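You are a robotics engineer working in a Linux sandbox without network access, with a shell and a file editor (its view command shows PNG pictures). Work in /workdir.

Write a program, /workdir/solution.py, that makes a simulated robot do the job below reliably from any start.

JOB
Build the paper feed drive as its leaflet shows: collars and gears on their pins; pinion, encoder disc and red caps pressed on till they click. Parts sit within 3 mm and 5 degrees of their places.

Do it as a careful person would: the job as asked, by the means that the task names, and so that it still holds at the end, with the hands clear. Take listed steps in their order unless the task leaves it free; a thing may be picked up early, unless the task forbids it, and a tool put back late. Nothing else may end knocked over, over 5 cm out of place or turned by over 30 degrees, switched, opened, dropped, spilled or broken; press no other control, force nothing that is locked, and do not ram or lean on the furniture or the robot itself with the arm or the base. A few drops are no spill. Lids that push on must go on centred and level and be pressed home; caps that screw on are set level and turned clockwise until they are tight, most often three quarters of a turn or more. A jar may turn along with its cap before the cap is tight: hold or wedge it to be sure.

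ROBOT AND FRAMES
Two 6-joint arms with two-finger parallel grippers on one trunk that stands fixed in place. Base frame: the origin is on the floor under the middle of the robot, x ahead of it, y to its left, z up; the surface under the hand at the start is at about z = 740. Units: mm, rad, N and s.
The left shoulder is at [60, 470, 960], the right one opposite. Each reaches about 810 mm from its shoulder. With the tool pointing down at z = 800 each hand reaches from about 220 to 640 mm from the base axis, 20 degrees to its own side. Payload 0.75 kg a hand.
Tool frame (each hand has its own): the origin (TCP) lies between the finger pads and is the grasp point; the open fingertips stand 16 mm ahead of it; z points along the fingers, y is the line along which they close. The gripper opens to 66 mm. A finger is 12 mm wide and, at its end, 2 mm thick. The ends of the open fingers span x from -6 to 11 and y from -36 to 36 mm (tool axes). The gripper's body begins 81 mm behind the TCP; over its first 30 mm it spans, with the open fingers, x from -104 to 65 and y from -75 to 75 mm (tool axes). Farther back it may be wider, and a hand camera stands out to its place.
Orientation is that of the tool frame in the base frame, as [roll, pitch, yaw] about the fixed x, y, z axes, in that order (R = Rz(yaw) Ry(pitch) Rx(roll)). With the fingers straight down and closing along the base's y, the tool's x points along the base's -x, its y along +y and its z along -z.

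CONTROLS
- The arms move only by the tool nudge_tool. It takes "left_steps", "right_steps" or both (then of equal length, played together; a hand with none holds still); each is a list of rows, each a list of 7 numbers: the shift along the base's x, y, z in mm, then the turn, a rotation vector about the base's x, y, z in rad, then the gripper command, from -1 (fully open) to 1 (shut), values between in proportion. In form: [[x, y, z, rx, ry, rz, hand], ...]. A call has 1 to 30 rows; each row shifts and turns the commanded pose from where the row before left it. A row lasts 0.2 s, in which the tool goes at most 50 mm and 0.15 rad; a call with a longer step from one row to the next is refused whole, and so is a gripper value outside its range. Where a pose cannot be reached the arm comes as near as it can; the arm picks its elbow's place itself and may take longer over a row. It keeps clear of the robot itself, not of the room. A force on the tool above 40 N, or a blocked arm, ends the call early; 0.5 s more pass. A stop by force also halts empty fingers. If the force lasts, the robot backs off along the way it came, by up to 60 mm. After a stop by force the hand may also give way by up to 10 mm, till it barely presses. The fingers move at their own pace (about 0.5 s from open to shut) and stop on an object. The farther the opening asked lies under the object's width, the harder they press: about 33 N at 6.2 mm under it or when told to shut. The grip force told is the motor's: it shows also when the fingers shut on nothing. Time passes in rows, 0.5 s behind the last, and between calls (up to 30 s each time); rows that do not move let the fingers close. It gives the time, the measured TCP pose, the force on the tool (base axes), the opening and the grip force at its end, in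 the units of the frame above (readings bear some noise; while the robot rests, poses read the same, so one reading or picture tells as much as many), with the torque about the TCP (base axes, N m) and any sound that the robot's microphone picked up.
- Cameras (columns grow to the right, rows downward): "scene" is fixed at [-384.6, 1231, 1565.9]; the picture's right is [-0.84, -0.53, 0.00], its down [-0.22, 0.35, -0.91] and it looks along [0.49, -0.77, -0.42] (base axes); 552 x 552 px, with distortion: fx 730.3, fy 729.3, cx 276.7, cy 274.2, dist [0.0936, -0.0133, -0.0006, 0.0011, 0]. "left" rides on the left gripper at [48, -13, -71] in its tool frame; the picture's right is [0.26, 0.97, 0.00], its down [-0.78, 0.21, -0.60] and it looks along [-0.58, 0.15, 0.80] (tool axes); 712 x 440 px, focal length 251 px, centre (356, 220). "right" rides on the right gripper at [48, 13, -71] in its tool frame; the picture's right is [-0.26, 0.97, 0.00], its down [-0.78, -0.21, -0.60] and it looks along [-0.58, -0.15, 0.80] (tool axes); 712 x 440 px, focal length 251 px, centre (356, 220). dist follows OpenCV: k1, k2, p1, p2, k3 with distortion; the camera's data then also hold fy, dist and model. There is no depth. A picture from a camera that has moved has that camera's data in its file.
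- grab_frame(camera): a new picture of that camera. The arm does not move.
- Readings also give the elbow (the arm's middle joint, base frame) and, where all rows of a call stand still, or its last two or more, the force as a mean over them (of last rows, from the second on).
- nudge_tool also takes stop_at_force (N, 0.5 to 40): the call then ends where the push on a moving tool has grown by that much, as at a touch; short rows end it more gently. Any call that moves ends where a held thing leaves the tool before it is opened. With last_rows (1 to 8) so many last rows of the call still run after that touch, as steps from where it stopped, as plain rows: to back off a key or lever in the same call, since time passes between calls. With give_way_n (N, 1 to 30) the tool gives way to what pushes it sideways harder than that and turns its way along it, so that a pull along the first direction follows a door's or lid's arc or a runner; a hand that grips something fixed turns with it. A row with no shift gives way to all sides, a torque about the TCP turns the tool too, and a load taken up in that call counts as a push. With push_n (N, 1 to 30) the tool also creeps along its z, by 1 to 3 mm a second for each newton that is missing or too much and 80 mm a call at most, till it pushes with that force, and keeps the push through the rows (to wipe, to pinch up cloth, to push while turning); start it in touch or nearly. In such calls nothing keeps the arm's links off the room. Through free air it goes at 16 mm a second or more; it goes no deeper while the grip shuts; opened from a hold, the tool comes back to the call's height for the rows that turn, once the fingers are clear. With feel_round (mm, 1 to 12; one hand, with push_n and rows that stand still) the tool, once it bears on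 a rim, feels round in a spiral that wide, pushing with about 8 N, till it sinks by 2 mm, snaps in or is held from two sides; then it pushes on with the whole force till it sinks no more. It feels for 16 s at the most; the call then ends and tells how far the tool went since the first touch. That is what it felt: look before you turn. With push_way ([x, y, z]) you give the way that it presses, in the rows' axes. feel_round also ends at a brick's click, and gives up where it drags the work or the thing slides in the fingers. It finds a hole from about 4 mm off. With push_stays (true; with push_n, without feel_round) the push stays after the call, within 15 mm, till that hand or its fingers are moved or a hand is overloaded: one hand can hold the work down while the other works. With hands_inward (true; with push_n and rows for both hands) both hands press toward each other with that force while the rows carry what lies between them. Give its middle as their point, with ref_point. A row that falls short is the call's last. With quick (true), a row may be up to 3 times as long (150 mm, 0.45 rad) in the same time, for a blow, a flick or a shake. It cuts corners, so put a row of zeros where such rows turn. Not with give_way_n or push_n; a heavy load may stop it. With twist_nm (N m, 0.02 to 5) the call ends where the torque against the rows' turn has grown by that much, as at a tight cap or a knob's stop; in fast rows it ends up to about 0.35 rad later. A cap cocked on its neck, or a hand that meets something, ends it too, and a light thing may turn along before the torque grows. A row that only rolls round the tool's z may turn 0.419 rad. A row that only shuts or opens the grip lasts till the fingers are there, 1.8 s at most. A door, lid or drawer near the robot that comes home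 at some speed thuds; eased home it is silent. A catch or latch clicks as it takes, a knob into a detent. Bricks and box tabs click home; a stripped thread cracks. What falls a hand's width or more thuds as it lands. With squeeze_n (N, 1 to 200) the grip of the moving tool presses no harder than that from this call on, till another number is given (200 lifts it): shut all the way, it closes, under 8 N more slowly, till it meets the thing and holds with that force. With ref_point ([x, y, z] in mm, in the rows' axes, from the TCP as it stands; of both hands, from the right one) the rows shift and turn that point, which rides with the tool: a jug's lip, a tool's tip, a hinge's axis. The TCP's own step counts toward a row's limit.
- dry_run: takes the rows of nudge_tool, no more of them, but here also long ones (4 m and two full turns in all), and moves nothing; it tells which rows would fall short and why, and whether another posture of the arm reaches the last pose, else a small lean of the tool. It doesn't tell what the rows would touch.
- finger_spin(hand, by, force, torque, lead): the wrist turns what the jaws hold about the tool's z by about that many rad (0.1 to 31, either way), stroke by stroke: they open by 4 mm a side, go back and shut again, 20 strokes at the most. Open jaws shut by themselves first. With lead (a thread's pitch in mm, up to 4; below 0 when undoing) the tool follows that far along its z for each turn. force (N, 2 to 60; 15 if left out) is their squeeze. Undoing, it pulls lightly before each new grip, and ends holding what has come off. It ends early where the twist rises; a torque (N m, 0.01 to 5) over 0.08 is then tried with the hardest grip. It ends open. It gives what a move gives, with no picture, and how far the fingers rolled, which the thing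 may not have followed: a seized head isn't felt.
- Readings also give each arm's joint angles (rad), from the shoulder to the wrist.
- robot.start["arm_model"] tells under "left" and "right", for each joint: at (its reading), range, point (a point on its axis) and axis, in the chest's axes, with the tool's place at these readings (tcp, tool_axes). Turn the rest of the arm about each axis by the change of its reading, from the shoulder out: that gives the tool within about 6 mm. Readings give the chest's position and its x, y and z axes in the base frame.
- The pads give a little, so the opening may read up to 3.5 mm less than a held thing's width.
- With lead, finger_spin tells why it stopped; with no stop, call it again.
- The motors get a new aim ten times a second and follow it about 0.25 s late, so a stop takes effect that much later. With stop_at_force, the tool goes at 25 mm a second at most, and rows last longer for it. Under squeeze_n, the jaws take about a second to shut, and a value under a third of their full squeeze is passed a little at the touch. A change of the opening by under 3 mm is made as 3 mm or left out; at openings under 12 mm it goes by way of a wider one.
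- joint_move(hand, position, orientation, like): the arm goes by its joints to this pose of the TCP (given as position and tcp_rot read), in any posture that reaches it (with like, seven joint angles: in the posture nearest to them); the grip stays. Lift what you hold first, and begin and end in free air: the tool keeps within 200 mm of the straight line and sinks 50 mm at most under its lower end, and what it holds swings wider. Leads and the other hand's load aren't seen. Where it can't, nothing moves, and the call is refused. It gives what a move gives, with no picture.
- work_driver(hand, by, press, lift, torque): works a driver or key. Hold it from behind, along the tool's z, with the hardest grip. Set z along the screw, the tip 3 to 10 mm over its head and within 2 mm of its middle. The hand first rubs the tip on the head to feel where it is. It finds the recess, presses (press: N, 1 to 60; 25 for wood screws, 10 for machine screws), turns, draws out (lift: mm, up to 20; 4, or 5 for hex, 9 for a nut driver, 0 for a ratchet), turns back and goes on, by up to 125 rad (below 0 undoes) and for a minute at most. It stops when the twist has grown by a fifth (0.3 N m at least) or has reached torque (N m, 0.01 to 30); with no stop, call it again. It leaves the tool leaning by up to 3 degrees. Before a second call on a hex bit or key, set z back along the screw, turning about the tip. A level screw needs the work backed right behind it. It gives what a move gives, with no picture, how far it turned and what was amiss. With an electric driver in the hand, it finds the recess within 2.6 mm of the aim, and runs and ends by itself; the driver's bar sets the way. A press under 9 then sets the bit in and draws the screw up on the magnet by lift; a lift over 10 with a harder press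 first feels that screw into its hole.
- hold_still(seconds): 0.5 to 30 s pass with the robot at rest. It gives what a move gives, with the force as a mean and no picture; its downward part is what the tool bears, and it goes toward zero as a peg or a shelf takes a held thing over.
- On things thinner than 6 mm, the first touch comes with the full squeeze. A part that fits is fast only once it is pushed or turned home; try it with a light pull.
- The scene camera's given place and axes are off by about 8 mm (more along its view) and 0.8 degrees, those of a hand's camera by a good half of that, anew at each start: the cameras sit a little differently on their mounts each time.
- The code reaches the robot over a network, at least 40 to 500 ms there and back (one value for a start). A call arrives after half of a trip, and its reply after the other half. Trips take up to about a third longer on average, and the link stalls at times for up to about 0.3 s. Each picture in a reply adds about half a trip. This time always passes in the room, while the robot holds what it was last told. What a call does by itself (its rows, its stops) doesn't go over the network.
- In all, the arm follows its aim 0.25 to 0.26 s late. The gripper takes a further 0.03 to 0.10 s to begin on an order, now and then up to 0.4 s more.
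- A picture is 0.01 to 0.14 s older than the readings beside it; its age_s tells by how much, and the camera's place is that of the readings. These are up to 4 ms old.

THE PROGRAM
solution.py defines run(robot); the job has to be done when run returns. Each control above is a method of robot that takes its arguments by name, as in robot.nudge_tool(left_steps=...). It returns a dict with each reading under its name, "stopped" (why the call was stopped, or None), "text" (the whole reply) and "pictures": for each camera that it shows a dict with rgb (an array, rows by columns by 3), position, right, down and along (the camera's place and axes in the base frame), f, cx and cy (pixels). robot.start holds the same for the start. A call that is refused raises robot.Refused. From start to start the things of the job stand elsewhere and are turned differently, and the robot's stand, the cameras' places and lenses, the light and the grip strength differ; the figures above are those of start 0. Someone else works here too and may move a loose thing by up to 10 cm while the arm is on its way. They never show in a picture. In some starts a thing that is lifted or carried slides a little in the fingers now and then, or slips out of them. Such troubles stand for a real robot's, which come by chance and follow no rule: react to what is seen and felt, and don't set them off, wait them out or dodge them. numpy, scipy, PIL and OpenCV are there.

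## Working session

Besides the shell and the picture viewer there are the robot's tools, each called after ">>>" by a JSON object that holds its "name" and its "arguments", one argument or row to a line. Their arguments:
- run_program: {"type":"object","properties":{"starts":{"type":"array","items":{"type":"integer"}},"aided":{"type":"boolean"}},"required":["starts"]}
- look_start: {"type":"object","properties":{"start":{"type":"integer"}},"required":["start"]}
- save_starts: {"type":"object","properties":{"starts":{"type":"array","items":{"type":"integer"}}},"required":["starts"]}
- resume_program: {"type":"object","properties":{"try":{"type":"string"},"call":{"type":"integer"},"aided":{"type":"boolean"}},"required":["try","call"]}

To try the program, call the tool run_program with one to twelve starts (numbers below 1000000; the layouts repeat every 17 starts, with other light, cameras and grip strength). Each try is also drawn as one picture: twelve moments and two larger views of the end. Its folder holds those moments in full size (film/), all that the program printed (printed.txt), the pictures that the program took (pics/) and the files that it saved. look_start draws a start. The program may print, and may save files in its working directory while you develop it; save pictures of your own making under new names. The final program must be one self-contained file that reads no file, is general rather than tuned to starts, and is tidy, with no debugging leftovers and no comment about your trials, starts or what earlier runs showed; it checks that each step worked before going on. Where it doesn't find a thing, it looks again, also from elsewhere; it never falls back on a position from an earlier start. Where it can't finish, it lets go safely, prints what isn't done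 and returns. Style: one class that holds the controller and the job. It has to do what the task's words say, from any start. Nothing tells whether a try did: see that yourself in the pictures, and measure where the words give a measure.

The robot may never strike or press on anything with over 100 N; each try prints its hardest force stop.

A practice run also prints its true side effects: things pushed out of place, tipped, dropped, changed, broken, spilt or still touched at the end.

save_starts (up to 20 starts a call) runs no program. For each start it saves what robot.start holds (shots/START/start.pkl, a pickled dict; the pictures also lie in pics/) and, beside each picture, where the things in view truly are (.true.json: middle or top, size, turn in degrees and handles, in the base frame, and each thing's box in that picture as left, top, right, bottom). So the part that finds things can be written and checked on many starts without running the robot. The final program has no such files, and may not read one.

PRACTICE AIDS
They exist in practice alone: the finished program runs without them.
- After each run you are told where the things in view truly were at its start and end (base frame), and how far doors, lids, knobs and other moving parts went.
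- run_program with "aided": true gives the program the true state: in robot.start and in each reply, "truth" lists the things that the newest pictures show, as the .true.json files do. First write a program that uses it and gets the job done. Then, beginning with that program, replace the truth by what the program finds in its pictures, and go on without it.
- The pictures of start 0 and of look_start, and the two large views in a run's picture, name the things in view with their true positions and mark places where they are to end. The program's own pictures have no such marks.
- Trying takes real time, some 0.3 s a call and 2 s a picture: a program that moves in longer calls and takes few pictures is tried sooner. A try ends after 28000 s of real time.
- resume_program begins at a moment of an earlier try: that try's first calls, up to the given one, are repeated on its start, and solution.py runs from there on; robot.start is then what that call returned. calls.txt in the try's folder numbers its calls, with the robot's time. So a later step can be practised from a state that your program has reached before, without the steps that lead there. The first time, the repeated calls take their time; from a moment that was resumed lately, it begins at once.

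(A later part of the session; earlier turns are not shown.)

```bash
cd /workdir && sed -n 1,330p main.py
```

```text
from parts import *
from collections import Counter
from itertools import product
from scipy.ndimage import maximum_filter1d
from scipy.spatial import cKDTree

WIDE_OPEN = 66
LEANS = (0.47, 0.33, 0.56, 0.18, 0.63)
STATIONS = [(-70, 40), (-110, 190), (10, 200), (-110, 320), (30, 330)]


def raised(pose, height):
    return frame(None, UP * height) @ pose


def grip_width(kind):
    return 2 * KINDS[kind].tiers[-1][0] - 1.2


def hold_of(kind, lean):
    """The pose in the tool frame of an upright part that is taken with this lean."""
    axes = tool_axes(0.0, lean).T
    return frame(axes, [5.0 - 2.0 * np.clip(lean / 0.4, -1, 1), 0, 13] - axes[:, 2] * KINDS[kind].grip)


def points_of(part):
    return carry(part.pose, np.vstack(skins(part.kind)))


class Job:
    def __init__(self, robot):
        self.robot, self.fitted, self.loose, self.last_seen = robot, [], [], None
        self.arms = [self.start_arm(hand) for hand in SIDE]

    # ------------------------------------------------------------ moving

    def start_arm(self, hand):
        """What is known of an arm: its readings, the command it follows, and the errors of both."""
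        arm = Record(hand=hand, grip=-1.0, load=None, away=False, white=np.zeros(3))
        self.note(arm, self.robot.start)
        q = inverse(hand, arm.read)
        arm.aim = forward(hand, q + 0.9 * sag_and_slack(hand, q)[0])[0]
        arm.give = np.ones(7)
        arm.give_doubt = np.diag(np.array([1.5, 1.5, 2, .004, .004, .005, .15, .3, .12, .2, .3, .3, .3]) ** 2)
        mount = camera_mount(hand)
        arm.mount = inv(align(make_view(self.robot.start["pictures"][hand]), lambda eye: finger_outline(arm.opening),
                              inv(mount), mount[:3, 3], [4, 4, 4, .005, .005, .005], search=45).pose)
        arm.state, arm.doubt, arm.looked = np.zeros(10), None, q
        return arm

    def note(self, arm, reply):
        axes = Rotation.from_euler("xyz", reply[arm.hand + "_tcp_rot"]).as_matrix()
        arm.read, arm.opening = frame(axes, reply[arm.hand + "_position"]), reply[arm.hand + "_grip_width"]

    def board(self, arm):
        """The board's pose in the base frame. The state holds six joint offsets, then its place and yaw."""
        return frame(about(2, arm.state[9]), arm.state[6:9])

    def pose_at(self, arm, q):
        return inv(self.board(arm)) @ forward(arm.hand, q + arm.state[:6])[0]

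    def tool(self, arm):
        """Where the tool truly is, in the board frame."""
        return self.pose_at(arm, inverse(arm.hand, arm.read))

    def joints(self, arm, pose):
        return inverse(arm.hand, self.board(arm) @ pose) - arm.state[:6]

    def send(self, arm, aims, **options):
        rows = []
        for aim in aims:
            rows.append([*map(float, step_of(aim @ inv(arm.aim), arm.aim[:3, 3])), arm.grip])
            arm.aim = aim
        text = ""
        for first in range(0, len(rows), 30):
            reply = self.robot.nudge_tool(**{arm.hand + "_steps": rows[first:first + 30]}, **options)
            self.note(arm, reply)
            text += reply["text"]
            if reply["stopped"]:
                arm.aim = arm.read
                arm.give_doubt[:6, :6] += np.diag(np.array([3, 3, 4, .008, .008, .008]) ** 2)
                break
        if arm.load is not None and arm.opening < 5:
            kind, arm.load = arm.load.kind, None
            self.last_seen = self.tool(arm)[:3, 3]
            raise RuntimeError(f"the {kind} slipped out of the fingers")
        return Record(stopped=reply["stopped"], text=text)

    def timed(self, arm, corners, pace):
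        """Poses along a path through joint space, one for each row, slow at both ends."""
        fine = np.vstack([np.linspace(a, b, 2 + int(np.abs(b - a).max() / 0.1)) for a, b in zip(corners, corners[1:])])
        poses = [forward(arm.hand, q)[0] for q in fine]
        steps = np.array([step_of(b @ inv(a), a[:3, 3]) for a, b in zip(poses, poses[1:])])
        length = np.r_[0, np.cumsum(np.maximum(np.linalg.norm(steps[:, :3], axis=1),
                                               290 * np.linalg.norm(steps[:, 3:], axis=1)) + 1e-6)]
        strides = []
        while sum(strides) < length[-1]:
            count = len(strides) + 1
            strides = [min(pace, 15.0 * (i + 1), 3.5 * (count - i) ** 1.5) for i in range(count)]
        marks = np.cumsum(strides) * length[-1] / sum(strides)
        return [forward(arm.hand, [np.interp(mark, length, column) for column in fine.T])[0] for mark in marks]

    def aim_for(self, arm, q, way=0.0):
        """The joint command that holds the arm at q, having come there moving the given way."""
        sag, slack = sag_and_slack(arm.hand, q)
        return q + arm.give[0] * sag + way * arm.give[1:] * slack

    def drive(self, arm, legs, pace=38.0, free=True, **options):
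        """Moves through legs of joint angles, slowing between them; a free move also refines the arm's model."""
        q, last, aims = inverse(arm.hand, arm.read), inverse(arm.hand, arm.aim), []
        for leg in legs:
            corners = []
            for goal in leg:
                change, way = goal - q, np.clip((goal - q) / CREEP, -1, 1)
                corners += [self.aim_for(arm, q, way), self.aim_for(arm, goal, way)]
                q = goal
            aims += self.timed(arm, [last, corners[0]], 38.0)[:-1] if np.abs(corners[0] - last).max() > 0.045 else []
            aims += [forward(arm.hand, corners[0])[0]] + self.timed(arm, corners, pace)
            last = corners[-1]
        reply = self.send(arm, aims + [aims[-1], forward(arm.hand, self.aim_for(arm, q))[0]], **options)
        if free and not reply.stopped:
            self.learn(arm, q, change, way, len(aims))
        return reply

    def learn(self, arm, goal, change, way, rows):
        """Corrects the assumed command, sag and friction by how far a move fell short (a Kalman update)."""
        (pose, slope), (sag, slack) = forward(arm.hand, goal), sag_and_slack(arm.hand, goal)
        miss = slope @ (goal - inverse(arm.hand, arm.read))
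        effect = np.c_[-np.eye(6, 3), -np.vstack([np.zeros((3, 3)), pose[:3, :3]]), slope @ sag, slope * way * slack]
        stuck = slope * (0.0007 + 1.5 * slack * np.exp(-np.abs(change) / 0.003))
        arm.give_doubt[:6, :6] += np.diag(JITTER ** 2) * 0.015 * rows
        spread = effect @ arm.give_doubt @ effect.T + np.diag(JITTER ** 2) + stuck @ stuck.T
        spread *= max(1.0, miss @ np.linalg.solve(spread, miss) / 25)
        gain = arm.give_doubt @ effect.T @ np.linalg.inv(spread)
        step = gain @ miss
        arm.give_doubt -= gain @ effect @ arm.give_doubt
        arm.give = np.clip(arm.give + step[6:], 0.4, 1.8)
        arm.aim = frame(arm.aim[:3, :3] @ turn(step[3:6]), arm.aim[:3, 3] + step[:3])

    def move(self, arm, pose, pace=38.0, free=True, **options):
        """Moves the tool straight to a nearby pose in the board frame."""
        start = self.tool(arm)
        step = step_of(pose @ inv(start), start[:3, 3])
        shares = np.linspace(0, 1, 2 + int(np.linalg.norm(step[:3]) / 25))[1:]
        leg = [self.joints(arm, shifted(share * step, start[:3, 3]) @ start) for share in shares]
        return self.drive(arm, [leg], pace, free, **options)

    def travel(self, arm, pose):
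        """Goes up as far as is needed to pass over everything, across, and straight down to the pose."""
        start, obstacles = self.tool(arm), self.obstacles()
        a, b = self.joints(arm, start), self.joints(arm, pose)
        count = 2 + int(max(np.linalg.norm((pose - start)[:3, 3]) / 25, np.abs(b - a).max() / 0.2))
        stations = [self.pose_at(arm, q) for q in np.linspace(a, b, count)]
        opening, heights = max(arm.opening, 33 * (1 - arm.grip)), []
        for station, height in zip(stations, np.linspace(start[2, 3], pose[2, 3], count)):
            while height < 260 and self.clearance(arm, raised(station, height - station[2, 3]), opening, obstacles,
                                                  arm.load, floor=20) < 14:
                height += 4
            heights.append(height)
        level = np.minimum(np.maximum.accumulate(heights), np.maximum.accumulate(heights[::-1])[::-1])
        level = np.minimum(maximum_filter1d(level, 3), max(heights))
        across = [self.joints(arm, raised(station, z - station[2, 3])) for station, z in zip(stations, level)]
        legs = [across[1:]]
        if level[0] > start[2, 3] + 3:
            legs.insert(0, [self.joints(arm, raised(start, (level[0] - start[2, 3]) / 2)), across[0]])
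        if level[-1] > pose[2, 3] + 0.5:
            legs.append([self.joints(arm, raised(pose, (level[-1] - pose[2, 3]) / 2)), b])
        arm.away = False
        return self.drive(arm, legs)

    def settle(self, arm, pose, tolerance):
        """Moves to a nearby pose, again and again until the tool lies closely above or on it."""
        for _ in range(4):
            self.move(arm, pose, pace=12)
            if np.linalg.norm((self.tool(arm) - pose)[:3, 3] * [1, 1, 0.5]) < tolerance:
                break

    def set_grip(self, arm, opening, **options):
        arm.grip = float(np.clip(1 - opening / 33, -1, 1))
        return self.send(arm, [arm.aim], **options)

    # ------------------------------------------------------------ room to move

    def obstacles(self, but=None):
        return np.vstack([furniture()] + [points_of(part) for part in self.fitted + self.loose if part is not but])

    def clearance(self, arm, pose, opening, obstacles, load=None, floor=None):
        """How far the hand and its load stay from the obstacles, from the robot's stand and from a floor."""
        solids = hand_solids(round(opening)) + ([] if load is None else [load.solid])
        near = carry(inv(pose), obstacles[np.linalg.norm(obstacles - carry(pose, [-20, 0, -60]), axis=1) < 150])
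        gaps = [(near @ solid.equations[:, :3].T + solid.equations[:, 3]).max(axis=1).min(initial=50) for solid in solids]
        corners = carry(pose, np.vstack([solid.points for solid in solids]))
        body = carry(pose, np.vstack([solid.points for solid in solids[2:4]]))
        gaps += [(body[:, 2] - PLATE_TOP * on_plate(body, 15)).min() - 4, 50 if floor is None else corners[:, 2].min() - floor]
        body = carry(self.board(arm), body)
        gaps += [np.maximum(body[:, 0] - STAND_FRONT, body[:, 2] - STAND_TOP).min() - 12,
                 np.linalg.norm(body[:, :2] - shoulder(arm.hand)[:2], axis=1).min() - 125]
        return min(gaps)

    def bearing(self, arm, point):
        """The heading from the shoulder to a point, in the board frame."""
        x, y, _ = point - carry(inv(self.board(arm)), shoulder(arm.hand))
        return np.arctan2(y, x)

    # ------------------------------------------------------------ looking

    def viewpoint(self, arm, target, height, slant=0.0):
        """An easy pose from which the hand camera has the target well above the fingers in its picture."""
        choices = []
        for lean, aside, sideways in product((0.2, 0.35, 0.5, 0.65), (0.25, 0.5, 0.8, 1.2), {slant, -slant}):
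            pose = frame(tool_axes(self.bearing(arm, target) + aside * SIDE[arm.hand], lean))
            ray = (pose @ arm.mount)[:3, :3] @ [sideways, -0.4, 1]
            pose[:3, 3] = target + ray * height / ray[2] - carry(pose, arm.mount[:3, 3])
            gap = self.clearance(arm, pose, WIDE_OPEN, furniture(), floor=15)
            choices.append((strain(self.joints(arm, pose)) + max(0, 25 - gap) / 10 + 0.1 * aside - 0.3 * lean, pose))
        return min(choices, key=lambda choice: choice[0])

    def picture(self, arm):
        view = make_view(self.robot.grab_frame(camera=arm.hand)["pictures"][arm.hand])
        mask_fingers(view, arm.mount, arm.opening)
        return view

    def locate(self, arm, view, start=None):
        """Fits the board to the picture and corrects the arm's joint offsets by it (a Kalman update)."""
        tool, axes, q = self.tool(arm), self.board(arm)[:3, :3], inverse(arm.hand, arm.read)
        slope = forward(arm.hand, q)[1]
        slope = np.c_[np.vstack([axes.T @ slope[:3], axes.T @ slope[3:]]), np.vstack([-axes.T, np.zeros((3, 3))]),
                      -np.r_[np.cross(UP, tool[:3, 3]), UP]]
        gone, arm.looked = min(np.linalg.norm(q - arm.looked), 1.5), q
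        arm.doubt[:6, :6] += np.diag((np.array([1, 2, 2, 3, 3, 3]) * (0.0003 + 0.0012 * gone)) ** 2)
        doubt = slope @ arm.doubt @ slope.T + np.diag(np.array([.3, .3, .3, .002, .002, .002]) ** 2)
        expected = inv(tool @ arm.mount)
        blockers = [c for part in self.loose for c in cylinders_of(part.kind, part.pose[:3, 3], -2)]
        if arm.load is not None:
            blockers += cylinders_of(arm.load.kind, carry(tool, arm.load.pose[:3, 3]), -2)
        view.fit = fit = align(view, lambda eye: board_outline(eye, self.fitted, blockers), expected, tool[:3, 3], doubt,
                               search=0 if start is not None else int(np.clip(8 * np.trace(doubt) ** 0.5, 8, 36)),
                               start=start, noise=2.0)
        view.step = np.zeros(6)
        view.good = fit.support > 0.3
        if view.good:
            view.step = -step_of(inv(expected) @ fit.pose, tool[:3, 3])
            gain = arm.doubt @ slope.T @ np.linalg.inv(doubt)
            arm.state = arm.state + gain @ view.step
            arm.doubt = arm.doubt - gain @ (doubt - np.linalg.inv(fit.information + np.linalg.inv(doubt))) @ gain.T
        view.pose = inv(self.tool(arm) @ arm.mount)
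        return view

    def look(self, arm):
        view = self.locate(arm, self.picture(arm))
        mat = mat_tone(view)
        if mat is not None:
            arm.white = mat - [0, 0.36, 0]
        sort_colours(view, arm.white)
        return view

    def find_board(self, arm):
        """Looks down at the table from one place after another until mat and plate are recognised."""
        side = SIDE[arm.hand]
        for x, y, heading in ((370, 120, -0.55), (330, 220, -0.45), (420, 60, -0.6), (400, 330, -0.1), (330, 60, -0.7)):
            self.drive(arm, [[inverse(arm.hand, frame(tool_axes(heading * side, 0.62), [x, y * side, 965]))]])
            view = self.picture(arm)
            camera = arm.read @ arm.mount
            rough = find_mat(view, camera)
            if rough is None:
                continue
            fit = align(view, lambda eye: board_outline(eye, []), inv(camera) @ rough, np.zeros(3),
                        [8, 8, 12, .05, .05, .03], search=24)
            if fit.support < 0.5 or fit.count < 250:
                continue
            arm.state = np.r_[np.zeros(6), rough[:3, 3], np.arctan2(rough[1, 0], rough[0, 0])]
            arm.doubt = np.diag(np.array([.015, .025, .025, .035, .035, .035, 30, 30, 5, .06]) ** 2)
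            if self.locate(arm, view, fit.pose).good:
                self.locate(arm, view, fit.pose)
                return view
        raise RuntimeError("the plate was not found")

    def park(self, arm):
        """Takes a hand to its own side, high over the table."""
        if not arm.away:
            side = SIDE[arm.hand]
            home = frame(tool_axes(0.25 * side, 0.35), [370, 400 * side, 950])
            if arm.doubt is None:
                aside = frame(arm.read[:3, :3], [340, 400 * side, max(arm.read[2, 3], 990)])
                self.drive(arm, [[inverse(arm.hand, aside), inverse(arm.hand, home)]])
            else:
                self.travel(arm, inv(self.board(arm)) @ home)
            arm.away = True

    def call_on(self, arm):
        """Gives one arm the table to itself."""
        for other in self.arms:
            if other is not arm:
                self.park(other)
        if arm.doubt is None:
            self.find_board(arm)
            self.scan(arm, self.look(arm))

    # ------------------------------------------------------------ finding the parts

    def scan(self, arm, view):
        """Brings the list of loose parts up to date with a picture."""
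        things = self.loose + self.fitted
        if arm.load is not None:
            things = things + [Record(kind=arm.load.kind, pose=self.tool(arm) @ arm.load.pose)]
        masks = [silhouette(view, thing, 2.0) for thing in things]
        layers, explained, kept = np.sum(masks, axis=0), view.free == 0, []
        for part, mask in zip(self.loose, masks):
            seen = match(view, part, layers > mask) if mask.any() else None
            if seen and seen.seen > 0.6 and seen.fill < 0.3:
                self.last_seen = middle_of(part)
            else:
                kept.append(part)
                explained |= mask & part.sure
        for mask in masks[len(self.loose):]:
            explained |= mask
        for part in new_parts(view, explained):
            kept = [other for other in kept if np.linalg.norm(middle_of(other) - middle_of(part)) > 12] + [part]
        self.loose = kept

    def missing(self):
        needed = Counter(kind for kind, _, _ in LEAFLET[len(self.fitted):])
        return needed - Counter(part.kind for part in self.loose if part.sure)

    def look_at(self, target, height, slant=0.0):
        """Looks at a place with the hand that has it easiest; one that is at work already is preferred."""
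        choices = [(*self.viewpoint(arm, target, height, slant), arm) for arm in self.arms if arm.doubt is not None]
        _, pose, arm = min(choices, key=lambda choice: choice[0] + 0.7 * choice[2].away)
        self.call_on(arm)
        arm.grip = -1.0
```

```bash
cd /workdir && sed -n 330,600p main.py; cat exp.py; cat tmp/v.py; cat dbg.py
```

```text
        arm.grip = -1.0
        self.travel(arm, pose)
        view = self.look(arm)
        self.scan(arm, view)
        return view

    def look_closer(self):
        """Takes a close look from the side at each part that could be taken for another."""
        for slant in (0.6, 0.85):
            for part in [part for part in self.loose if not part.sure]:
                if self.missing() and any(part is other for other in self.loose):
                    self.look_at(middle_of(part), 150, slant)

    def survey(self, height, slant=0.0):
        """Looks over the mat and round it, first where a part was last seen, until none is missing."""
        spots = [np.array([x, y * side, 0.0]) for side in (-1, 1) for x, y in STATIONS[::side]]
        if self.last_seen is not None:
            near = self.last_seen * [1, 1, 0]
            spots = [near] + sorted(spots, key=lambda spot: np.linalg.norm(spot - near))
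        for spot in spots:
            if not self.missing():
                break
            if spot[1] > 0 and self.arms[0].doubt is None:
                self.call_on(self.arms[0])
            self.look_at(spot, height, slant)
            if not self.missing() - Counter(part.kind for part in self.loose if not part.sure):
                self.look_closer()
        self.look_closer()

    # ------------------------------------------------------------ planning

    def best_pose(self, arm, hold, place, opening, obstacles):
        """The easiest tool pose that has a part, held in this way, upright at a place; a cost over 1 is too high."""
        near = obstacles[np.linalg.norm(obstacles - place, axis=1) < 190]
        bearing, best = self.bearing(arm, place), (99.0, None)
        for aside in sorted(np.arange(-2.4, 2.5, 0.13), key=lambda aside: abs(aside - 0.4)):
            pose = frame(about(2, bearing + aside * SIDE[arm.hand]), place) @ inv(hold)
            cost = 0.1 * abs(aside - 0.4) + 0.35 * (aside < 0)
            if cost < best[0]:
                cost += 0.7 * max(strain(self.joints(arm, raised(pose, z))) for z in (0, 50))
            if cost < best[0]:
                cost += 0.03 * max(0.0, 5.5 - self.clearance(arm, pose, opening, near)) ** 2
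            if cost < best[0]:
                best = cost, pose
        return best

    def ways(self, kind, place, opening, obstacles, among=None):
        """For each arm and lean that can hold a part at a place: the cost and the tool's pose."""
        found = {}
        for index, lean in among or product(range(len(self.arms)), LEANS):
            cost, pose = self.best_pose(self.arms[index], hold_of(kind, lean), place, opening, obstacles)
            if cost < 1:
                found[index, lean] = Record(cost=cost + 0.4 * abs(lean - LEANS[0]), pose=pose)
        return found

    def ways_to_take(self, part, among=None):
        return self.ways(part.kind, part.pose[:3, 3], grip_width(part.kind) + 10, self.obstacles(part), among)

    def free_spots(self, part):
        """Places on the mat with room for a part, the roomiest first."""
        spots = ground_grid(MAT[0] + 20, MAT[1] - 20, MAT[2] + 20, MAT[3] - 20, 8).reshape(-1, 3)
        spots = spots[~on_plate(spots)]
        room = cKDTree(self.obstacles(part)[:, :2]).query(spots[:, :2])[0]
        for other in self.loose:
            room[np.linalg.norm(spots - middle_of(other) * [1, 1, 0], axis=1) < 25] *= other is part
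        chosen = []
        for index in np.argsort(-room):
            if room[index] > KINDS[part.kind].tiers[0][0] + 7 and all(np.linalg.norm(spots[index] - spot) > 35 for spot in chosen):
                chosen.append(spots[index])
        return chosen

    def plan(self, kind, seat):
        """Which part to take, with which arm and pose, and the spot to set it down at if the pin is out of reach."""
        depth = UP * (0 if kind in PRESS_FITS else 6 * (seat[2] < 15))
        at_pin = self.ways(kind, seat + depth, grip_width(kind) + 7, self.obstacles())
        parts = [part for part in self.loose if part.kind == kind and part.sure and upright(part)]
        plans = [Record(cost=way.cost + at_pin[key].cost + 0.15 * self.arms[key[0]].away, arm=self.arms[key[0]],
                        part=part, pose=way.pose, spot=None)
                 for part in parts for key, way in self.ways_to_take(part, at_pin).items()] if at_pin else []
        for part in parts if at_pin and not plans else []:
            taking, obstacles = self.ways_to_take(part), self.obstacles(part)
            for spot in sorted(self.free_spots(part), key=lambda spot: abs(spot[1] - seat[1]))[:12] if taking else []:
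                onward = self.ways(kind, spot, grip_width(kind) + 14, obstacles, at_pin)
                for key, way in self.ways(kind, spot, grip_width(kind) + 14, obstacles, taking).items() if onward else []:
                    cost = way.cost + taking[key].cost + min(onward[k].cost + at_pin[k].cost for k in onward)
                    plans.append(Record(cost=cost, arm=self.arms[key[0]], part=part, pose=taking[key].pose, spot=spot))
            if plans:
                break
        return min(plans, key=lambda plan: plan.cost, default=None)

    # ------------------------------------------------------------ handling

    def take(self, arm, part, pose):
        """Closes in on a part, looking twice on the way, and grips it."""
        kind, width, place = part.kind, grip_width(part.kind), middle_of(part)
        roomy = self.clearance(arm, pose, width + 15, self.obstacles(part)) > 3.5
        self.call_on(arm)
        arm.grip = 1 - (width + (15 if roomy else 10)) / 33
        self.travel(arm, raised(pose, 42))
        for height in (16, 2.5):
            view = self.look(arm)
            self.scan(arm, view)
            seen = fit_part(view, kind, part.pose)
            if seen.score < 0.55 or not any(part is other for other in self.loose):
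                part.sure, self.last_seen = False, place
                raise RuntimeError(f"the {kind} is no longer where it was")
            pose, part.pose = seen.pose @ inv(part.pose) @ pose, seen.pose
            if self.clearance(arm, pose, arm.opening, self.obstacles(part)) < 0:
                raise RuntimeError(f"there is no room to take the {kind} this way")
            self.settle(arm, raised(pose, height), 1.2 + 0.15 * height)
        self.move(arm, pose, pace=8, free=False)
        self.set_grip(arm, 0)
        if abs(arm.opening - width) > 3:
            part.sure, self.last_seen = False, place
            raise RuntimeError(f"the fingers did not close on the {kind}")
        tool = self.tool(arm)
        spin = np.arctan2(tool[0, 1], -tool[1, 1]) * upright(part)
        arm.load = Record(kind=kind, pose=inv(tool) @ (frame(about(2, spin), part.pose[:3, 3]) if upright(part) else part.pose))
        self.loose = [other for other in self.loose if other is not part]
        self.fit_load(arm, self.look(arm), [2, 2, .5, .003, .003])

    def fit_load(self, arm, view, doubt):
        """Measures how the part sits between the fingers."""
        load = arm.load
        fit = align(view, lambda eye: part_outline(load.kind, eye), inv(arm.mount) @ load.pose,
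                    UP * (KINDS[load.kind].grip + 4), [*doubt, 1e-4], search=10, noise=1.5)
        if fit.support > 0.3:
            load.pose = arm.mount @ fit.pose
        load.solid = ConvexHull(points_of(load))
        return fit

    def load_at(self, arm):
        return carry(self.tool(arm), arm.load.pose[:3, 3])

    def holding(self, arm, place, like):
        """The tool pose, turned like another one, that has the held part upright at a place."""
        axes = like[:3, :3] @ arm.load.pose[:3, :3]
        return frame(about(2, np.arctan2(axes[1, 0], axes[0, 0])), place) @ inv(arm.load.pose)

    def let_go(self, arm, room):
        """Opens the fingers, lifts them off, and looks back at the place from the side."""
        arm.load = None
        self.set_grip(arm, arm.opening + room)
        tool = self.tool(arm)
        self.move(arm, raised(tool, 12), pace=8, free=False)
        return tool

    def set_down(self, arm, spot):
        """Stands the held part on a free spot of the mat."""
        kind = arm.load.kind
        _, pose = self.best_pose(arm, arm.load.pose, spot, grip_width(kind) + 14, self.obstacles())
        self.travel(arm, raised(pose, 30))
        view = self.look(arm)
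        self.fit_load(arm, view, [1, 1, .5, .01, .01])
        self.scan(arm, view)
        pose = self.holding(arm, spot, pose)
        if self.clearance(arm, pose, arm.opening + 10, self.obstacles(), arm.load) < 2:
            raise RuntimeError(f"there is no room to set the {kind} down")
        self.settle(arm, raised(pose, 5), 2.5)
        self.move(arm, raised(pose, -2), pace=4, free=False)
        self.loose.append(Record(kind=kind, pose=frame(None, self.load_at(arm) * [1, 1, 0]), sure=True))
        self.move(arm, raised(self.let_go(arm, 10), 45))
        self.scan(arm, self.look(arm))

    def thread(self, arm, pin, pose):
        """Lowers the held part lightly onto a pin, from slightly different places until it goes on."""
        kind, top = arm.load.kind, np.array([*PINS[pin][:2], PLATE_TOP + PINS[pin][2] + 1.5])
        self.travel(arm, self.holding(arm, top + UP * 12, pose))
        outward = about(2, self.bearing(arm, top))
        for shift in ((-0.8, 0), (-1.2, 0), (-0.8, 0.9), (-0.8, -0.9), (-2.2, 0), (0.3, 0), (-1.5, 1.6), (-1.5, -1.6)):
            self.fit_load(arm, self.look(arm), [1, 1, .5, .01, .01])
            aim = self.holding(arm, top + outward[:, :2] @ shift, pose)
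            self.settle(arm, raised(aim, 3), 0.9)
            self.move(arm, raised(aim, -6), pace=4, free=False)
            if self.load_at(arm)[2] < top[2] - 2.5:
                return
            self.move(arm, raised(aim, 6), pace=12)
        raise RuntimeError(f"the {kind} would not go onto its pin")

    def lower(self, arm, seat, pose):
        """Slides the held part down its pin as far as the fingers have room."""
        obstacles, level = self.obstacles(), seat + UP
        while self.clearance(arm, self.holding(arm, level, pose), arm.opening + 7, obstacles) < 1.5 and level[2] < seat[2] + 15:
            level = level + 2 * UP
        for _ in range(3):
            self.move(arm, self.holding(arm, level, pose), pace=7, free=False)
            if self.load_at(arm)[2] < level[2] + 3:
                break

    def press(self, arm, seat, pose):
        """Pushes the held part down, harder and harder, and tells whether it clicked."""
        text = self.move(arm, self.holding(arm, seat, pose), pace=6, free=False).text
        for force in (8, 14, 20, 25, 30, 34):
            if "snap" in text or "click" in text:
                break
            q = self.joints(arm, self.holding(arm, [*seat[:2], self.load_at(arm)[2]], pose))
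            torque = -force * forward(arm.hand, q)[1][2]
            aim = self.aim_for(arm, q, np.clip(torque / 200, -1, 1)) + torque / STIFFNESS
            aims = self.timed(arm, [inverse(arm.hand, arm.aim), aim], 8)
            text += self.send(arm, aims + aims[-1:] * 2).text
        eased = self.aim_for(arm, inverse(arm.hand, arm.read))
        self.send(arm, self.timed(arm, [inverse(arm.hand, arm.aim), eased], 15))
        return "snap" in text or "click" in text

    def seated(self, view, part):
        """How high over its seat a part shows on its pin, or None if it does not show there."""
        fit = align(view, lambda eye: part_outline(part.kind, eye), view.pose @ part.pose, np.zeros(3),
                    [.3, .3, 5, .003, .003, 1e-4], search=12)
        view.check = fit
        return (inv(view.pose) @ fit.pose)[2, 3] - part.pose[2, 3] if fit.support > 0.33 else None

    def mount(self, arm, pin, seat):
        """Puts the held part on its pin and checks that it sits there."""
        kind = arm.load.kind
        depth = UP * (0 if kind in PRESS_FITS else 6 * (seat[2] < 15))
        _, pose = self.best_pose(arm, arm.load.pose, seat + depth, grip_width(kind) + 7, self.obstacles())
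        self.thread(arm, pin, pose)
        clicked = self.press(arm, seat, pose) if kind in PRESS_FITS else self.lower(arm, seat, pose)
        part = Record(kind=kind, pose=frame(None, seat))
        self.fitted.append(part)
        tool = self.let_go(arm, 7)
        self.travel(arm, frame(None, 45 * UP - 60 * unit(tool[:3, 2] * [1, 1, 0])) @ tool)
        view = self.look(arm)
        self.scan(arm, view)
        return self.seated(view, part), clicked

    def recover(self, arm):
        """Brings a hand into the free, empty, after something went wrong."""
        if arm.load is None and arm.grip > 0.9:
            self.set_grip(arm, arm.opening + 10)
        self.move(arm, raised(self.tool(arm), 30), pace=12, free=False)
        if arm.load is not None:
            spots = self.free_spots(arm.load)
            costs = [self.best_pose(arm, arm.load.pose, spot, arm.opening + 14, self.obstacles())[0]
                     + np.linalg.norm(spot) / 600 for spot in spots]
            self.set_down(arm, spots[int(np.argmin(costs))])

    # ------------------------------------------------------------ the job

    def build(self):
        for arm in self.arms:
            self.park(arm)
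        self.call_on(self.arms[1])
        self.survey(210)
        self.call_on(self.arms[0]) if self.arms[0].doubt is None else None
        for kind, pin, level in LEAFLET:
            seat, done = np.array([*PINS[pin][:2], PLATE_TOP + level]), len(self.fitted)
            for attempt in range(10):
                if self.missing():
                    self.survey(210 - 20 * (attempt % 3), 0.3 * (attempt % 2))
                plan = self.plan(kind, seat)
                if plan is None:
                    raise RuntimeError(f"no way to take the {kind} to its pin")
                try:
                    self.take(plan.arm, plan.part, plan.pose)
                    if plan.spot is None:
                        self.mount(plan.arm, pin, seat)
                    else:
                        self.set_down(plan.arm, plan.spot)
                except RuntimeError as trouble:
                    print(trouble)
                    self.recover(plan.arm)
                if len(self.fitted) > done:
                    break
            else:
                raise RuntimeError(f"the {kind} could not be fitted")
        for arm in self.arms:
            self.park(arm)
import sys,os; sys.path.insert(0,'/workdir')
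from main import *
from dbg import canvas,show_fit,dots
import pickle,time,traceback
np.set_printoptions(precision=2,suppress=True,linewidth=170)
class Exp(Job):
    n=0; time=0
    def say(s,*a): print(*a,file=s.f,flush=True)
    def __init__(s,robot):
        s.f=open('out.txt','w'); s.views=[]; super().__init__(robot)
    def picture(s,arm):
        r=s.robot.grab_frame(camera=arm.hand); v=make_view(r['pictures'][arm.hand]); mask_fingers(v,arm.mount,arm.opening); v.truth=r.get('truth'); s.n+=1; v.n=s.n; return v
    def locate(s,arm,v,start=None):
        super().locate(arm,v,start); s.say(f'   look#{v.n}',arm.hand[0],v.fit.count,round(v.fit.support,2),v.step[:3],np.degrees(v.step[3:]))
        d=dict(n=v.n,png=cv2.imencode('.png',v.rgb.astype(np.uint8))[1],f=v.f,centre=v.centre,pose=v.pose,truth=v.truth,hand=arm.hand,board=s.board(arm),mount=arm.mount,opening=arm.opening,q=inverse(arm.hand,arm.read),fitpose=v.fit.pose,
             white=arm.white,load=arm.load and (arm.load.kind,arm.load.pose),fitted=[(p.kind,p.pose) for p in s.fitted],loose=[(p.kind,p.pose,p.sure) for p in s.loose])
        with open('views.pk','ab') as f: pickle.dump(d,f)
        return v
    def learn(s,arm,goal,change,way,rows):
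        m=forward(arm.hand,goal)[1]@(goal-inverse(arm.hand,arm.read)); super().learn(arm,goal,change,way,rows); s.say('      miss',arm.hand[0],rows,m[:3],m[3:]*1000)
    def send(s,arm,aims,**k):
        r=super().send(arm,aims,**k); t=[l for l in r.text.split('\n') if l and not l.startswith(('left','right','chest','truth','time','head pan','stops so'))]
        if t or r.stopped: s.say('   | EVENT',r.stopped,t)
        return r
    def note(s,arm,r):
        super().note(arm,r); arm.force=np.array(r[arm.hand+'_force']); s.time=r['time']
        if r.get('stopped'): s.say('   | STOP',r['stopped'])
    def move(s,arm,pose,pace=38.,free=True,**k):
        r=super().move(arm,pose,pace,free,**k)
        if not free: s.say('      moved',(s.tool(arm)-pose)[:3,3],'F',arm.force,'load',s.load_at(arm) if arm.load else '')
        return r
    def scan(s,arm,v):
        old=list(s.loose); super().scan(arm,v)
        for p in old:
            if p.sure and not any(p is q for q in s.loose): s.say('    GONE',p.kind,middle_of(p))
        for p in s.loose:
            if not any(p is q for q in old): s.say('    new',p.kind,middle_of(p),'up' if upright(p) else 'LYING',p.sure,round(p.score,2),round(p.rival,2))
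    def plan(s,kind,seat):
        p=super().plan(kind,seat)
        s.say(f'PLAN t={s.time:.0f}',kind,seat,p and (p.arm.hand,round(p.cost,2),middle_of(p.part),round(np.arccos(-p.pose[2,2]),2),s.joints(p.arm,p.pose),p.spot)); return p
    def fit_load(s,arm,v,doubt):
        L=arm.load; old=L.pose; h=UP*(KINDS[L.kind].grip+4)
        g=align(v,lambda e:part_outline(L.kind,e),inv(arm.mount)@old,h,[2,1,2,.02,.12,1e-4],search=14,noise=1.5); e=step_of(inv(old)@arm.mount@g.pose,h)
        f=super().fit_load(arm,v,doubt); d=step_of(inv(old)@L.pose,h)
        s.say('    held',round(arm.opening,1),round(f.support,2),d[:3],np.degrees(d[3:5]),' free',round(g.support,2),e[:3],np.degrees(e[3:5]),'at',carry(L.pose,UP*KINDS[L.kind].grip)); return f
    def seated(s,v,part):
        r=super().seated(v,part); s.say('    SEATED',part.kind,r and round(r,1),round(v.check.support,2),v.check.count); return r
    def thread(s,arm,pin,pose):
        s.say('  thread',pin,s.joints(arm,pose),'gap',round(s.clearance(arm,pose,arm.opening+7,s.obstacles()),1)); super().thread(arm,pin,pose); s.say('  threaded')
    def press(s,arm,seat,pose):
        r=super().press(arm,seat,pose); s.say('  PRESSED',r,s.load_at(arm)-seat); return r
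    def recover(s,arm):
        s.say('TROUBLE',sys.exc_info()[1]); super().recover(arm)
def run(robot):
    s=Exp(robot)
    try: s.build()
    except Exception: s.say(traceback.format_exc()); print('FAILED',sys.exc_info()[1])
    s.say('END',s.time,len(s.fitted)); print('END',s.time,len(s.fitted))
import sys; sys.path.insert(0,'/workdir')
from parts import *
from dbg import *
import glob
def load(f):
    out=[]
    for d in pickle.load(open(f,'rb')):
        rgb=d['rgb'].astype(np.float32); v=Record(**d); v.rgb=rgb; v.soft=cv2.GaussianBlur(rgb,(0,0),0.6); out.append(v)
    return out
TR=pickle.load(open('/workdir/tmp/truth.pkl','rb'))
def truth_parts(v,start):
    o=TR[start%17][0]
    return [(t['name'],np.r_[np.array(t['centre'][:2])-o[:2],t['foot_top_z'][0]-746],t['tilt']) for t in (v.truth or []) if t['name'] in KINDS]
def silhouette(v,kind,pose,shape=None):
    m=np.zeros(v.free.shape,np.uint8)
    for x,y,r,a,b in cylinders_of(kind,np.zeros(3)):
        P=np.vstack([circle([0,0,z],r,32)[:,:3] for z in (a,b)]); C=carry(v.pose@pose,P)
        if C[:,2].min()<20: return m
        cv2.fillConvexPoly(m,cv2.convexHull(np.rint(pixels(v,C)*8).astype(np.int32)),1,8,3)
    return m
def mat_colour(v):
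    g=ground_grid(*MAT,6).reshape(-1,3); g=g[~on_plate(g,10)]; C=carry(v.pose,g); uv=pixels(v,C); k=in_sight(v,uv)&(C[:,2]>30)
    return np.median(read(v.soft,uv[k][None])[0],0) if k.sum()>30 else None
def loadpk(d):
    out={}
    with open(d+'/views.pk','rb') as f:
        while True:
            try: x=pickle.load(f)
            except EOFError: break
            out[x['n']]=x
    return out
def mk(x):
    from parts import sort_colours
    v=Record(**x); v.rgb=cv2.imdecode(x['png'],1).astype(np.float32); v.soft=cv2.GaussianBlur(v.rgb,(0,0),0.6); v.free=np.ones(v.rgb.shape[:2],np.uint8); mask_fingers(v,x['mount'],x['opening']); return v
def crop(im,c,r,sc):
    c=np.rint(np.asarray(c)*sc).astype(int); r=int(r*sc); im=cv2.copyMakeBorder(im,r,r,r,r,0); return im[c[1]:c[1]+2*r,c[0]:c[0]+2*r].copy()
import cv2,numpy as np,pickle
from core import *
np.set_printoptions(precision=2,suppress=True,linewidth=170)
def canvas(view,sc=2,gamma=0.7):
    im=(255*(view.rgb[:,:,::-1]/255)**gamma).astype(np.uint8)
    im=im.copy(); im[view.free==0]=(im[view.free==0]*0.6+[40,0,40]).astype(np.uint8)
    return cv2.resize(im,None,fx=sc,fy=sc,interpolation=cv2.INTER_CUBIC)
def dots(im,uv,col,sc=2,r=1):
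    for p in uv:
        if np.all(np.abs(p)<3000): cv2.circle(im,tuple(np.rint(((p+0.5)*sc-0.5)*8).astype(int)),int(r*8),col,-1,cv2.LINE_AA,3)
def show_fit(im,fit,sc=2):
    if fit.count:
        dots(im,fit.scan.uv[fit.agree>0.3],(0,255,0),sc); dots(im,fit.scan.uv[fit.agree<=0.3],(0,0,255),sc)
def grid(ims,cols,out):
    H=max(i.shape[0] for i in ims);W=max(i.shape[1] for i in ims)
    ims=[cv2.copyMakeBorder(i,0,H-i.shape[0],0,W-i.shape[1],0) for i in ims]
    while len(ims)%cols: ims.append(ims[0]*0)
    cv2.imwrite(out,np.vstack([np.hstack(ims[i:i+cols]) for i in range(0,len(ims),cols)]))
def nominal(s):
    al=unit(np.array([-0.5765,0.1525*s,0.8027])); r=np.array([0.2563*s,0.9666,0]); r=unit(r-al*(r@al))
    return frame(np.array([r,np.cross(al,r),al]).T,[48,-13.*s,-71.5])
def given(P): return frame(np.array([P['right'],P['down'],P['along']]).T,P['position'])
def plot(series,w=400,h=230,lines=False,title=''):
    im=np.full((h,w,3),255,np.uint8); X=np.concatenate([s[0] for s in series]); Y=np.concatenate([s[1] for s in series])
    x0,x1,y0,y1=X.min(),X.max()+1e-9,Y.min(),Y.max()+1e-9
    f=lambda x,y:np.c_[35+(np.asarray(x)-x0)/(x1-x0)*(w-42),h-18-(np.asarray(y)-y0)/(y1-y0)*(h-26)]
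    def ticks(a,b):
        s=10**np.floor(np.log10((b-a)/4)); s*=min([1,2,5,10],key=lambda k:abs((b-a)/(k*s)-6)); return np.arange(np.ceil(a/s),b/s)*s
    for t in ticks(x0,x1): p=f([t,t],[y0,y1]).astype(int); cv2.line(im,p[0],p[1],(220,)*3); cv2.putText(im,f'{t:g}',(p[0,0]-8,h-4),0,.35,0)
    for t in ticks(y0,y1): p=f([x0,x1],[t,t]).astype(int); cv2.line(im,p[0],p[1],(220,)*3); cv2.putText(im,f'{t:g}',(1,p[0,1]+3),0,.35,0)
    for (x,y),c in zip(series,[(200,60,0),(0,60,230),(0,160,0),(160,0,160)]*3):
        p=f(x,y); dots(im,p,c,1,1.8)
        if lines: cv2.polylines(im,[p.astype(np.int32)],False,c,1,cv2.LINE_AA)
    cv2.putText(im,title,(40,12),0,.4,0); return im
```

```bash
cd /workdir && ls runs | tail -20; for s in 0 1 2; do echo == $s; grep -n -m1 -A48 "^PLAN" runs/017_start$s/out.txt | cut -c1-200 | grep -v "miss" ; done
```

```text
014_start9
015_start17
015_start21
015_start33
016_start34
016_start35
016_start37
016_start39
016_start40
016_start41
016_start42
016_start43
016_start45
016_start47
016_start48
016_start50
017_start0
017_start1
017_start2
017_start7
== 0
46:PLAN t=58 motor pinion [  0.07 -10.05   9.7 ] ('left', np.float64(0.52), array([-15.98, 261.7 ,   8.99]), np.float64(0.47), array([ 0.62,  0.64,  1.75, -0.72,  0.52, -1.66]), None)
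48-   look#12 l 177 0.44 [ 0.88 -1.01 -0.33] [-0.16 -0.04  0.08]
50-   look#13 l 76 0.37 [-0.06 -0.02 -0.18] [ 0.02  0.04 -0.02]
52-      moved [ 0.52 -0.4   1.09] F [ 1.8 -2.  -1.5] load 
53-   look#14 l 47 0.4 [-0.09 -0.1  -0.23] [ 0.01  0.03 -0.02]
54-    held 14.3 0.81 [ 0.09 -0.2   0.03] [-0.  0.]  free 0.75 [-0.47 -0.06  0.51] [0.01 4.32] at [ 1.92  0.1  13.66]
55-  thread motor [0.79 1.1  0.75 0.15 0.79 2.85] gap 6.6
57-   look#15 l 281 0.72 [1.7  0.11 3.82] [-0.74 -0.54 -0.77]
58-    held 14.0 0.45 [ 0.28  0.2  -0.04] [ 0.06 -0.04]  free 0.2 [-4.41 -1.09  1.38] [ 0.19 -6.97] at [ 2.15 -0.1  13.83]
63-      moved [0.49 0.03 0.08] F [-2.4  2.  -2.9] load [ 0.02 -9.48 31.8 ]
64-  threaded
65-      moved [ 0.26 -0.48  3.36] F [-14.2  14.7   1.7] load [  0.29 -10.5   13.04]
66-   | EVENT None ['heard: snap']
67-  PRESSED True [-4.06  6.07 -5.08]
68-      moved [-0.45  0.34 -1.19] F [ 14.  -14.   -3.1] load 
70-   look#16 l 315 0.62 [ 0.37  0.24 -0.5 ] [-0.01  0.05 -0.04]
71-    SEATED motor pinion 0.1 0.54 62
72-PLAN t=110 orange gear [-11.14 -34.03   9.7 ] ('right', np.float64(0.21), array([-124.63, -137.35,    9.  ]), np.float64(0.47), array([ 0.92,  0.56,  1.9 , -0.75,  0.55, -1.51]), None)
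75-   look#17 r 78 0.85 [-0.34 -0.48 -0.23] [-0.08  0.07 -0.14]
77-   look#18 r 24 0.65 [ 0.14 -0.01  0.18] [ 0.02 -0.01 -0.04]
79-      moved [0.33 0.09 1.63] F [ 0.1 -0.7 -2.2] load 
80-   look#19 r 5 0.09 [0. 0. 0.] [0. 0. 0.]
81-    held 14.3 0.53 [-0.73  0.18 -0.02] [0.01 0.  ]  free 0.48 [-0.34  0.07  0.4 ] [ 0.04 -3.71] at [ 1.5  -0.19 14.07]
82-  thread orange [ 0.82  0.85  1.23 -0.34  0.66 -2.41] gap 4.7
84-   look#20 r 330 0.57 [1.43 0.53 0.94] [ 0.09 -0.22  0.08]
85-    held 14.3 0.59 [ 0.22  0.18 -0.03] [0.08 0.04]  free 0.62 [ 0.29  0.3  -0.76] [0.32 0.23] at [ 1.68 -0.38 14.2 ]
90-      moved [0.12 0.33 0.76] F [-7.3 -6.9 -1.2] load [-11.6  -34.22  32.47]
91-  threaded
92-      moved [0.52 0.71 0.66] F [ 0.  -0.4 -0.2] load [-10.63 -33.26  11.36]
93-      moved [ 0.28 -0.89 -2.  ] F [-1.1 -2.  -2.6] load 
== 1
51:PLAN t=59 motor pinion [  0.07 -10.05   9.7 ] ('left', np.float64(0.51), array([-149.13,  203.58,    8.98]), np.float64(0.47), array([ 0.9 ,  0.5 ,  2.05, -0.84,  0.66, -1.09]), None)
53-   look#13 l 55 0.74 [-0.8   0.07  0.16] [0.02 0.1  0.01]
55-   look#14 l 19 0.63 [-0.36  0.06 -0.09] [-0.01  0.02  0.05]
58-      moved [ 0.39 -0.01  0.41] F [-2.5  4.2 -0.8] load 
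59-   look#15 l 15 0.54 [-0.22  0.03 -0.11] [-0.01  0.01  0.03]
60-    held 14.1 0.66 [ 0.1  -0.26  0.03] [-0.01 -0.  ]  free 0.68 [ 0.16 -0.22  0.53] [-0.33 -0.63] at [ 2.33  0.18 13.28]
61-  thread motor [0.75 0.97 1.03 0.13 0.7  2.83] gap 5.2
63-   look#16 l 254 0.75 [ 0.63 -1.31  0.98] [-0.18  0.1   0.26]
64-    held 14.1 0.61 [ 0.49 -0.03  0.04] [-0.03  0.05]  free 0.64 [ 0.42 -0.02  0.31] [-0.14  0.7 ] at [ 2.78  0.21 13.47]
67-      moved [ 0.38 -0.17  0.22] F [ 0.6 -0.5  0. ] load [-0.22 -9.73 31.92]
68-  threaded
69-      moved [0.3  0.1  1.75] F [-1.7  2.7  1.4] load [ 0.36 -9.91 11.44]
70-   | EVENT None ['heard: snap']
71-  PRESSED True [-0.86  1.78  0.14]
72-      moved [-1.18 -0.39 -2.78] F [ 7.7 -6.7 -2.4] load 
74-   look#17 l 325 0.7 [-0.49 -0.31 -0.32] [ 0.1   0.1  -0.24]
75-    SEATED motor pinion 0.3 0.63 62
76-PLAN t=105 orange gear [-11.14 -34.03   9.7 ] ('right', np.float64(0.22), array([ -97.47, -208.39,    9.  ]), np.float64(0.47), array([ 0.84,  0.58,  1.86, -0.74,  0.58, -1.46]), None)
79-   look#18 r 170 0.79 [-0.49 -0.31 -0.76] [-0.09  0.06  0.01]
81-   look#19 r 61 0.73 [0.39 0.41 0.42] [ 0.12 -0.07 -0.03]
83-      moved [-0.01  0.04  1.23] F [ 0.  -1.  -1.9] load 
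84-   look#20 r 39 0.62 [-0.16 -0.17 -0.1 ] [-0.06  0.03  0.08]
85-    held 13.9 0.59 [-0.16  0.39 -0.01] [0. 0.]  free 0.61 [-0.13  0.4   0.08] [0.07 0.31] at [ 2.9  -0.05 13.97]
86-  thread orange [ 0.86  0.99  0.95 -0.28  0.81 -2.4 ] gap 5.3
88-   look#21 r 395 0.59 [0.65 0.77 1.18] [0.12 0.   0.05]
89-    held 13.9 0.52 [ 0.19  0.25 -0.01] [0.08 0.04]  free 0.64 [ 0.38  0.39 -1.54] [0.37 0.96] at [ 3.06 -0.31 14.06]
91-      moved [0.44 0.47 0.7 ] F [ 7.7  9.6 -1.1] load [-11.15 -34.16  32.45]
92-  threaded
93-      moved [0.28 0.24 0.99] F [-10.4 -12.5   0.9] load [-10.87 -33.82  11.68]
94-      moved [ 0.85 -0.23 -0.83] F [ 5.1  6.1 -1.9] load 
96-   look#22 r 413 0.76 [-0.47 -0.42 -0.2 ] [-0.17  0.01 -0.04]
97-    SEATED orange gear -2.1 0.55 109
98-PLAN t=145 white gear [-12.75  17.72   9.7 ] ('right', np.float64(0.19), array([-111.29, -272.79,    8.99]), np.float64(0.63), array([ 0.81,  0.49,  2.17, -1.37,  0.51, -0.86]), None)
== 2
50:PLAN t=82 motor pinion [  0.07 -10.05   9.7 ] ('left', np.float64(0.63), array([-156.24,  -17.01,    8.99]), np.float64(0.47), array([ 1.04,  0.86,  1.28, -0.51,  0.79, -1.84]), None)
52-   look#14 l 50 0.83 [-0.87  0.08 -0.57] [0.02 0.09 0.  ]
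54-   look#15 l 39 0.8 [ 0.35 -0.11  0.2 ] [-0.02  0.01 -0.04]
56-      moved [ 0.04 -0.2  -0.12] F [-2.9  4.6 -0.7] load 
57-   look#16 l 36 0.65 [ 0.08 -0.01  0.05] [-0.01  0.02  0.02]
58-    held 14.1 0.69 [-0.56 -0.44  0.01] [-0. -0.]  free 0.84 [-0.46 -0.29  0.59] [-0.12 -0.78] at [ 3.41  0.1  12.96]
59-  thread motor [0.68 1.13 0.7  0.18 0.84 2.82] gap 4.1
61-   look#17 l 237 0.65 [ 1.65 -2.86  2.6 ] [-0.25 -0.2   0.2 ]
62-    held 14.1 0.76 [ 0.36  0.15 -0.  ] [-0.06  0.02]  free 0.76 [0.29 0.16 0.23] [-0.34  0.42] at [ 3.74 -0.05 13.12]
67-      moved [ 0.28 -0.19  0.84] F [ 8.8 -7.  -1.7] load [-0.23 -9.76 32.57]
68-  threaded
69-      moved [ 0.26 -0.05  3.83] F [10.  -7.9  0.7] load [  0.35 -10.14  13.56]
70-   | STOP stopped in row 4 (left hand): the force on the tool passed its limit at 40 N (the readings are from after the stop); the commanded pose is now the measured one
71-   | EVENT stopped in row 4 (left hand): the force on the tool passed its limit at 40 N (the readings are from after the stop); the commanded pose is now the measured one ['stopped in row 4 (left h
72-  PRESSED False [-3.54  4.6  -0.74]
73-      moved [ 5.17 -4.07 12.52] F [ 14.7 -11.   -2.1] load 
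75-   look#18 l 397 0.61 [ 0.58  0.06 -0.01] [ 0.13 -0.1  -0.12]
76-    SEATED motor pinion 1.1 0.63 62
77-PLAN t=146 orange gear [-11.14 -34.03   9.7 ] ('right', np.float64(0.29), array([-107.98, -295.64,    8.99]), np.float64(0.56), array([ 0.7 ,  0.57,  1.95, -1.04,  0.56, -1.23]), None)
80-   look#19 r 67 0.59 [ 0.33 -0.52  0.12] [-0.13 -0.05  0.  ]
82-   look#20 r 37 0.52 [0.13 0.07 0.21] [ 0.01 -0.04 -0.01]
84-      moved [ 0.6  -0.86  0.32] F [-2.2 -1.8 -1.2] load 
85-   look#21 r 22 0.69 [-0.03  0.23  0.06] [ 0.02 -0.01  0.05]
86-    held 14.1 0.62 [0.15 0.8  0.01] [ 0. -0.]  free 0.69 [-0.22  0.68 -0.01] [ 0.16 -1.75] at [ 1.75 -0.47 13.2 ]
87-  thread orange [ 0.82  1.07  0.84 -0.32  0.71 -2.61] gap 4.3
89-   look#22 r 384 0.54 [ 0.12 -0.1  -0.16] [-0.22 -0.1  -0.02]
90-    held 14.1 0.69 [ 0.12 -0.34 -0.  ] [-0.03  0.04]  free 0.67 [ 0.08 -0.29 -0.12] [0.01 0.92] at [ 1.85 -0.12 13.26]
94-      moved [0.8  0.79 0.64] F [10.6 12.  -2.5] load [-10.88 -33.79  32.36]
95-  threaded
96-      moved [ 0.04 -0.58  0.69] F [13.3 14.2 -3.4] load [-11.09 -34.63  11.39]
97-      moved [-0.64 -0.28 -3.41] F [10.6 12.1 -3.4] load 
```

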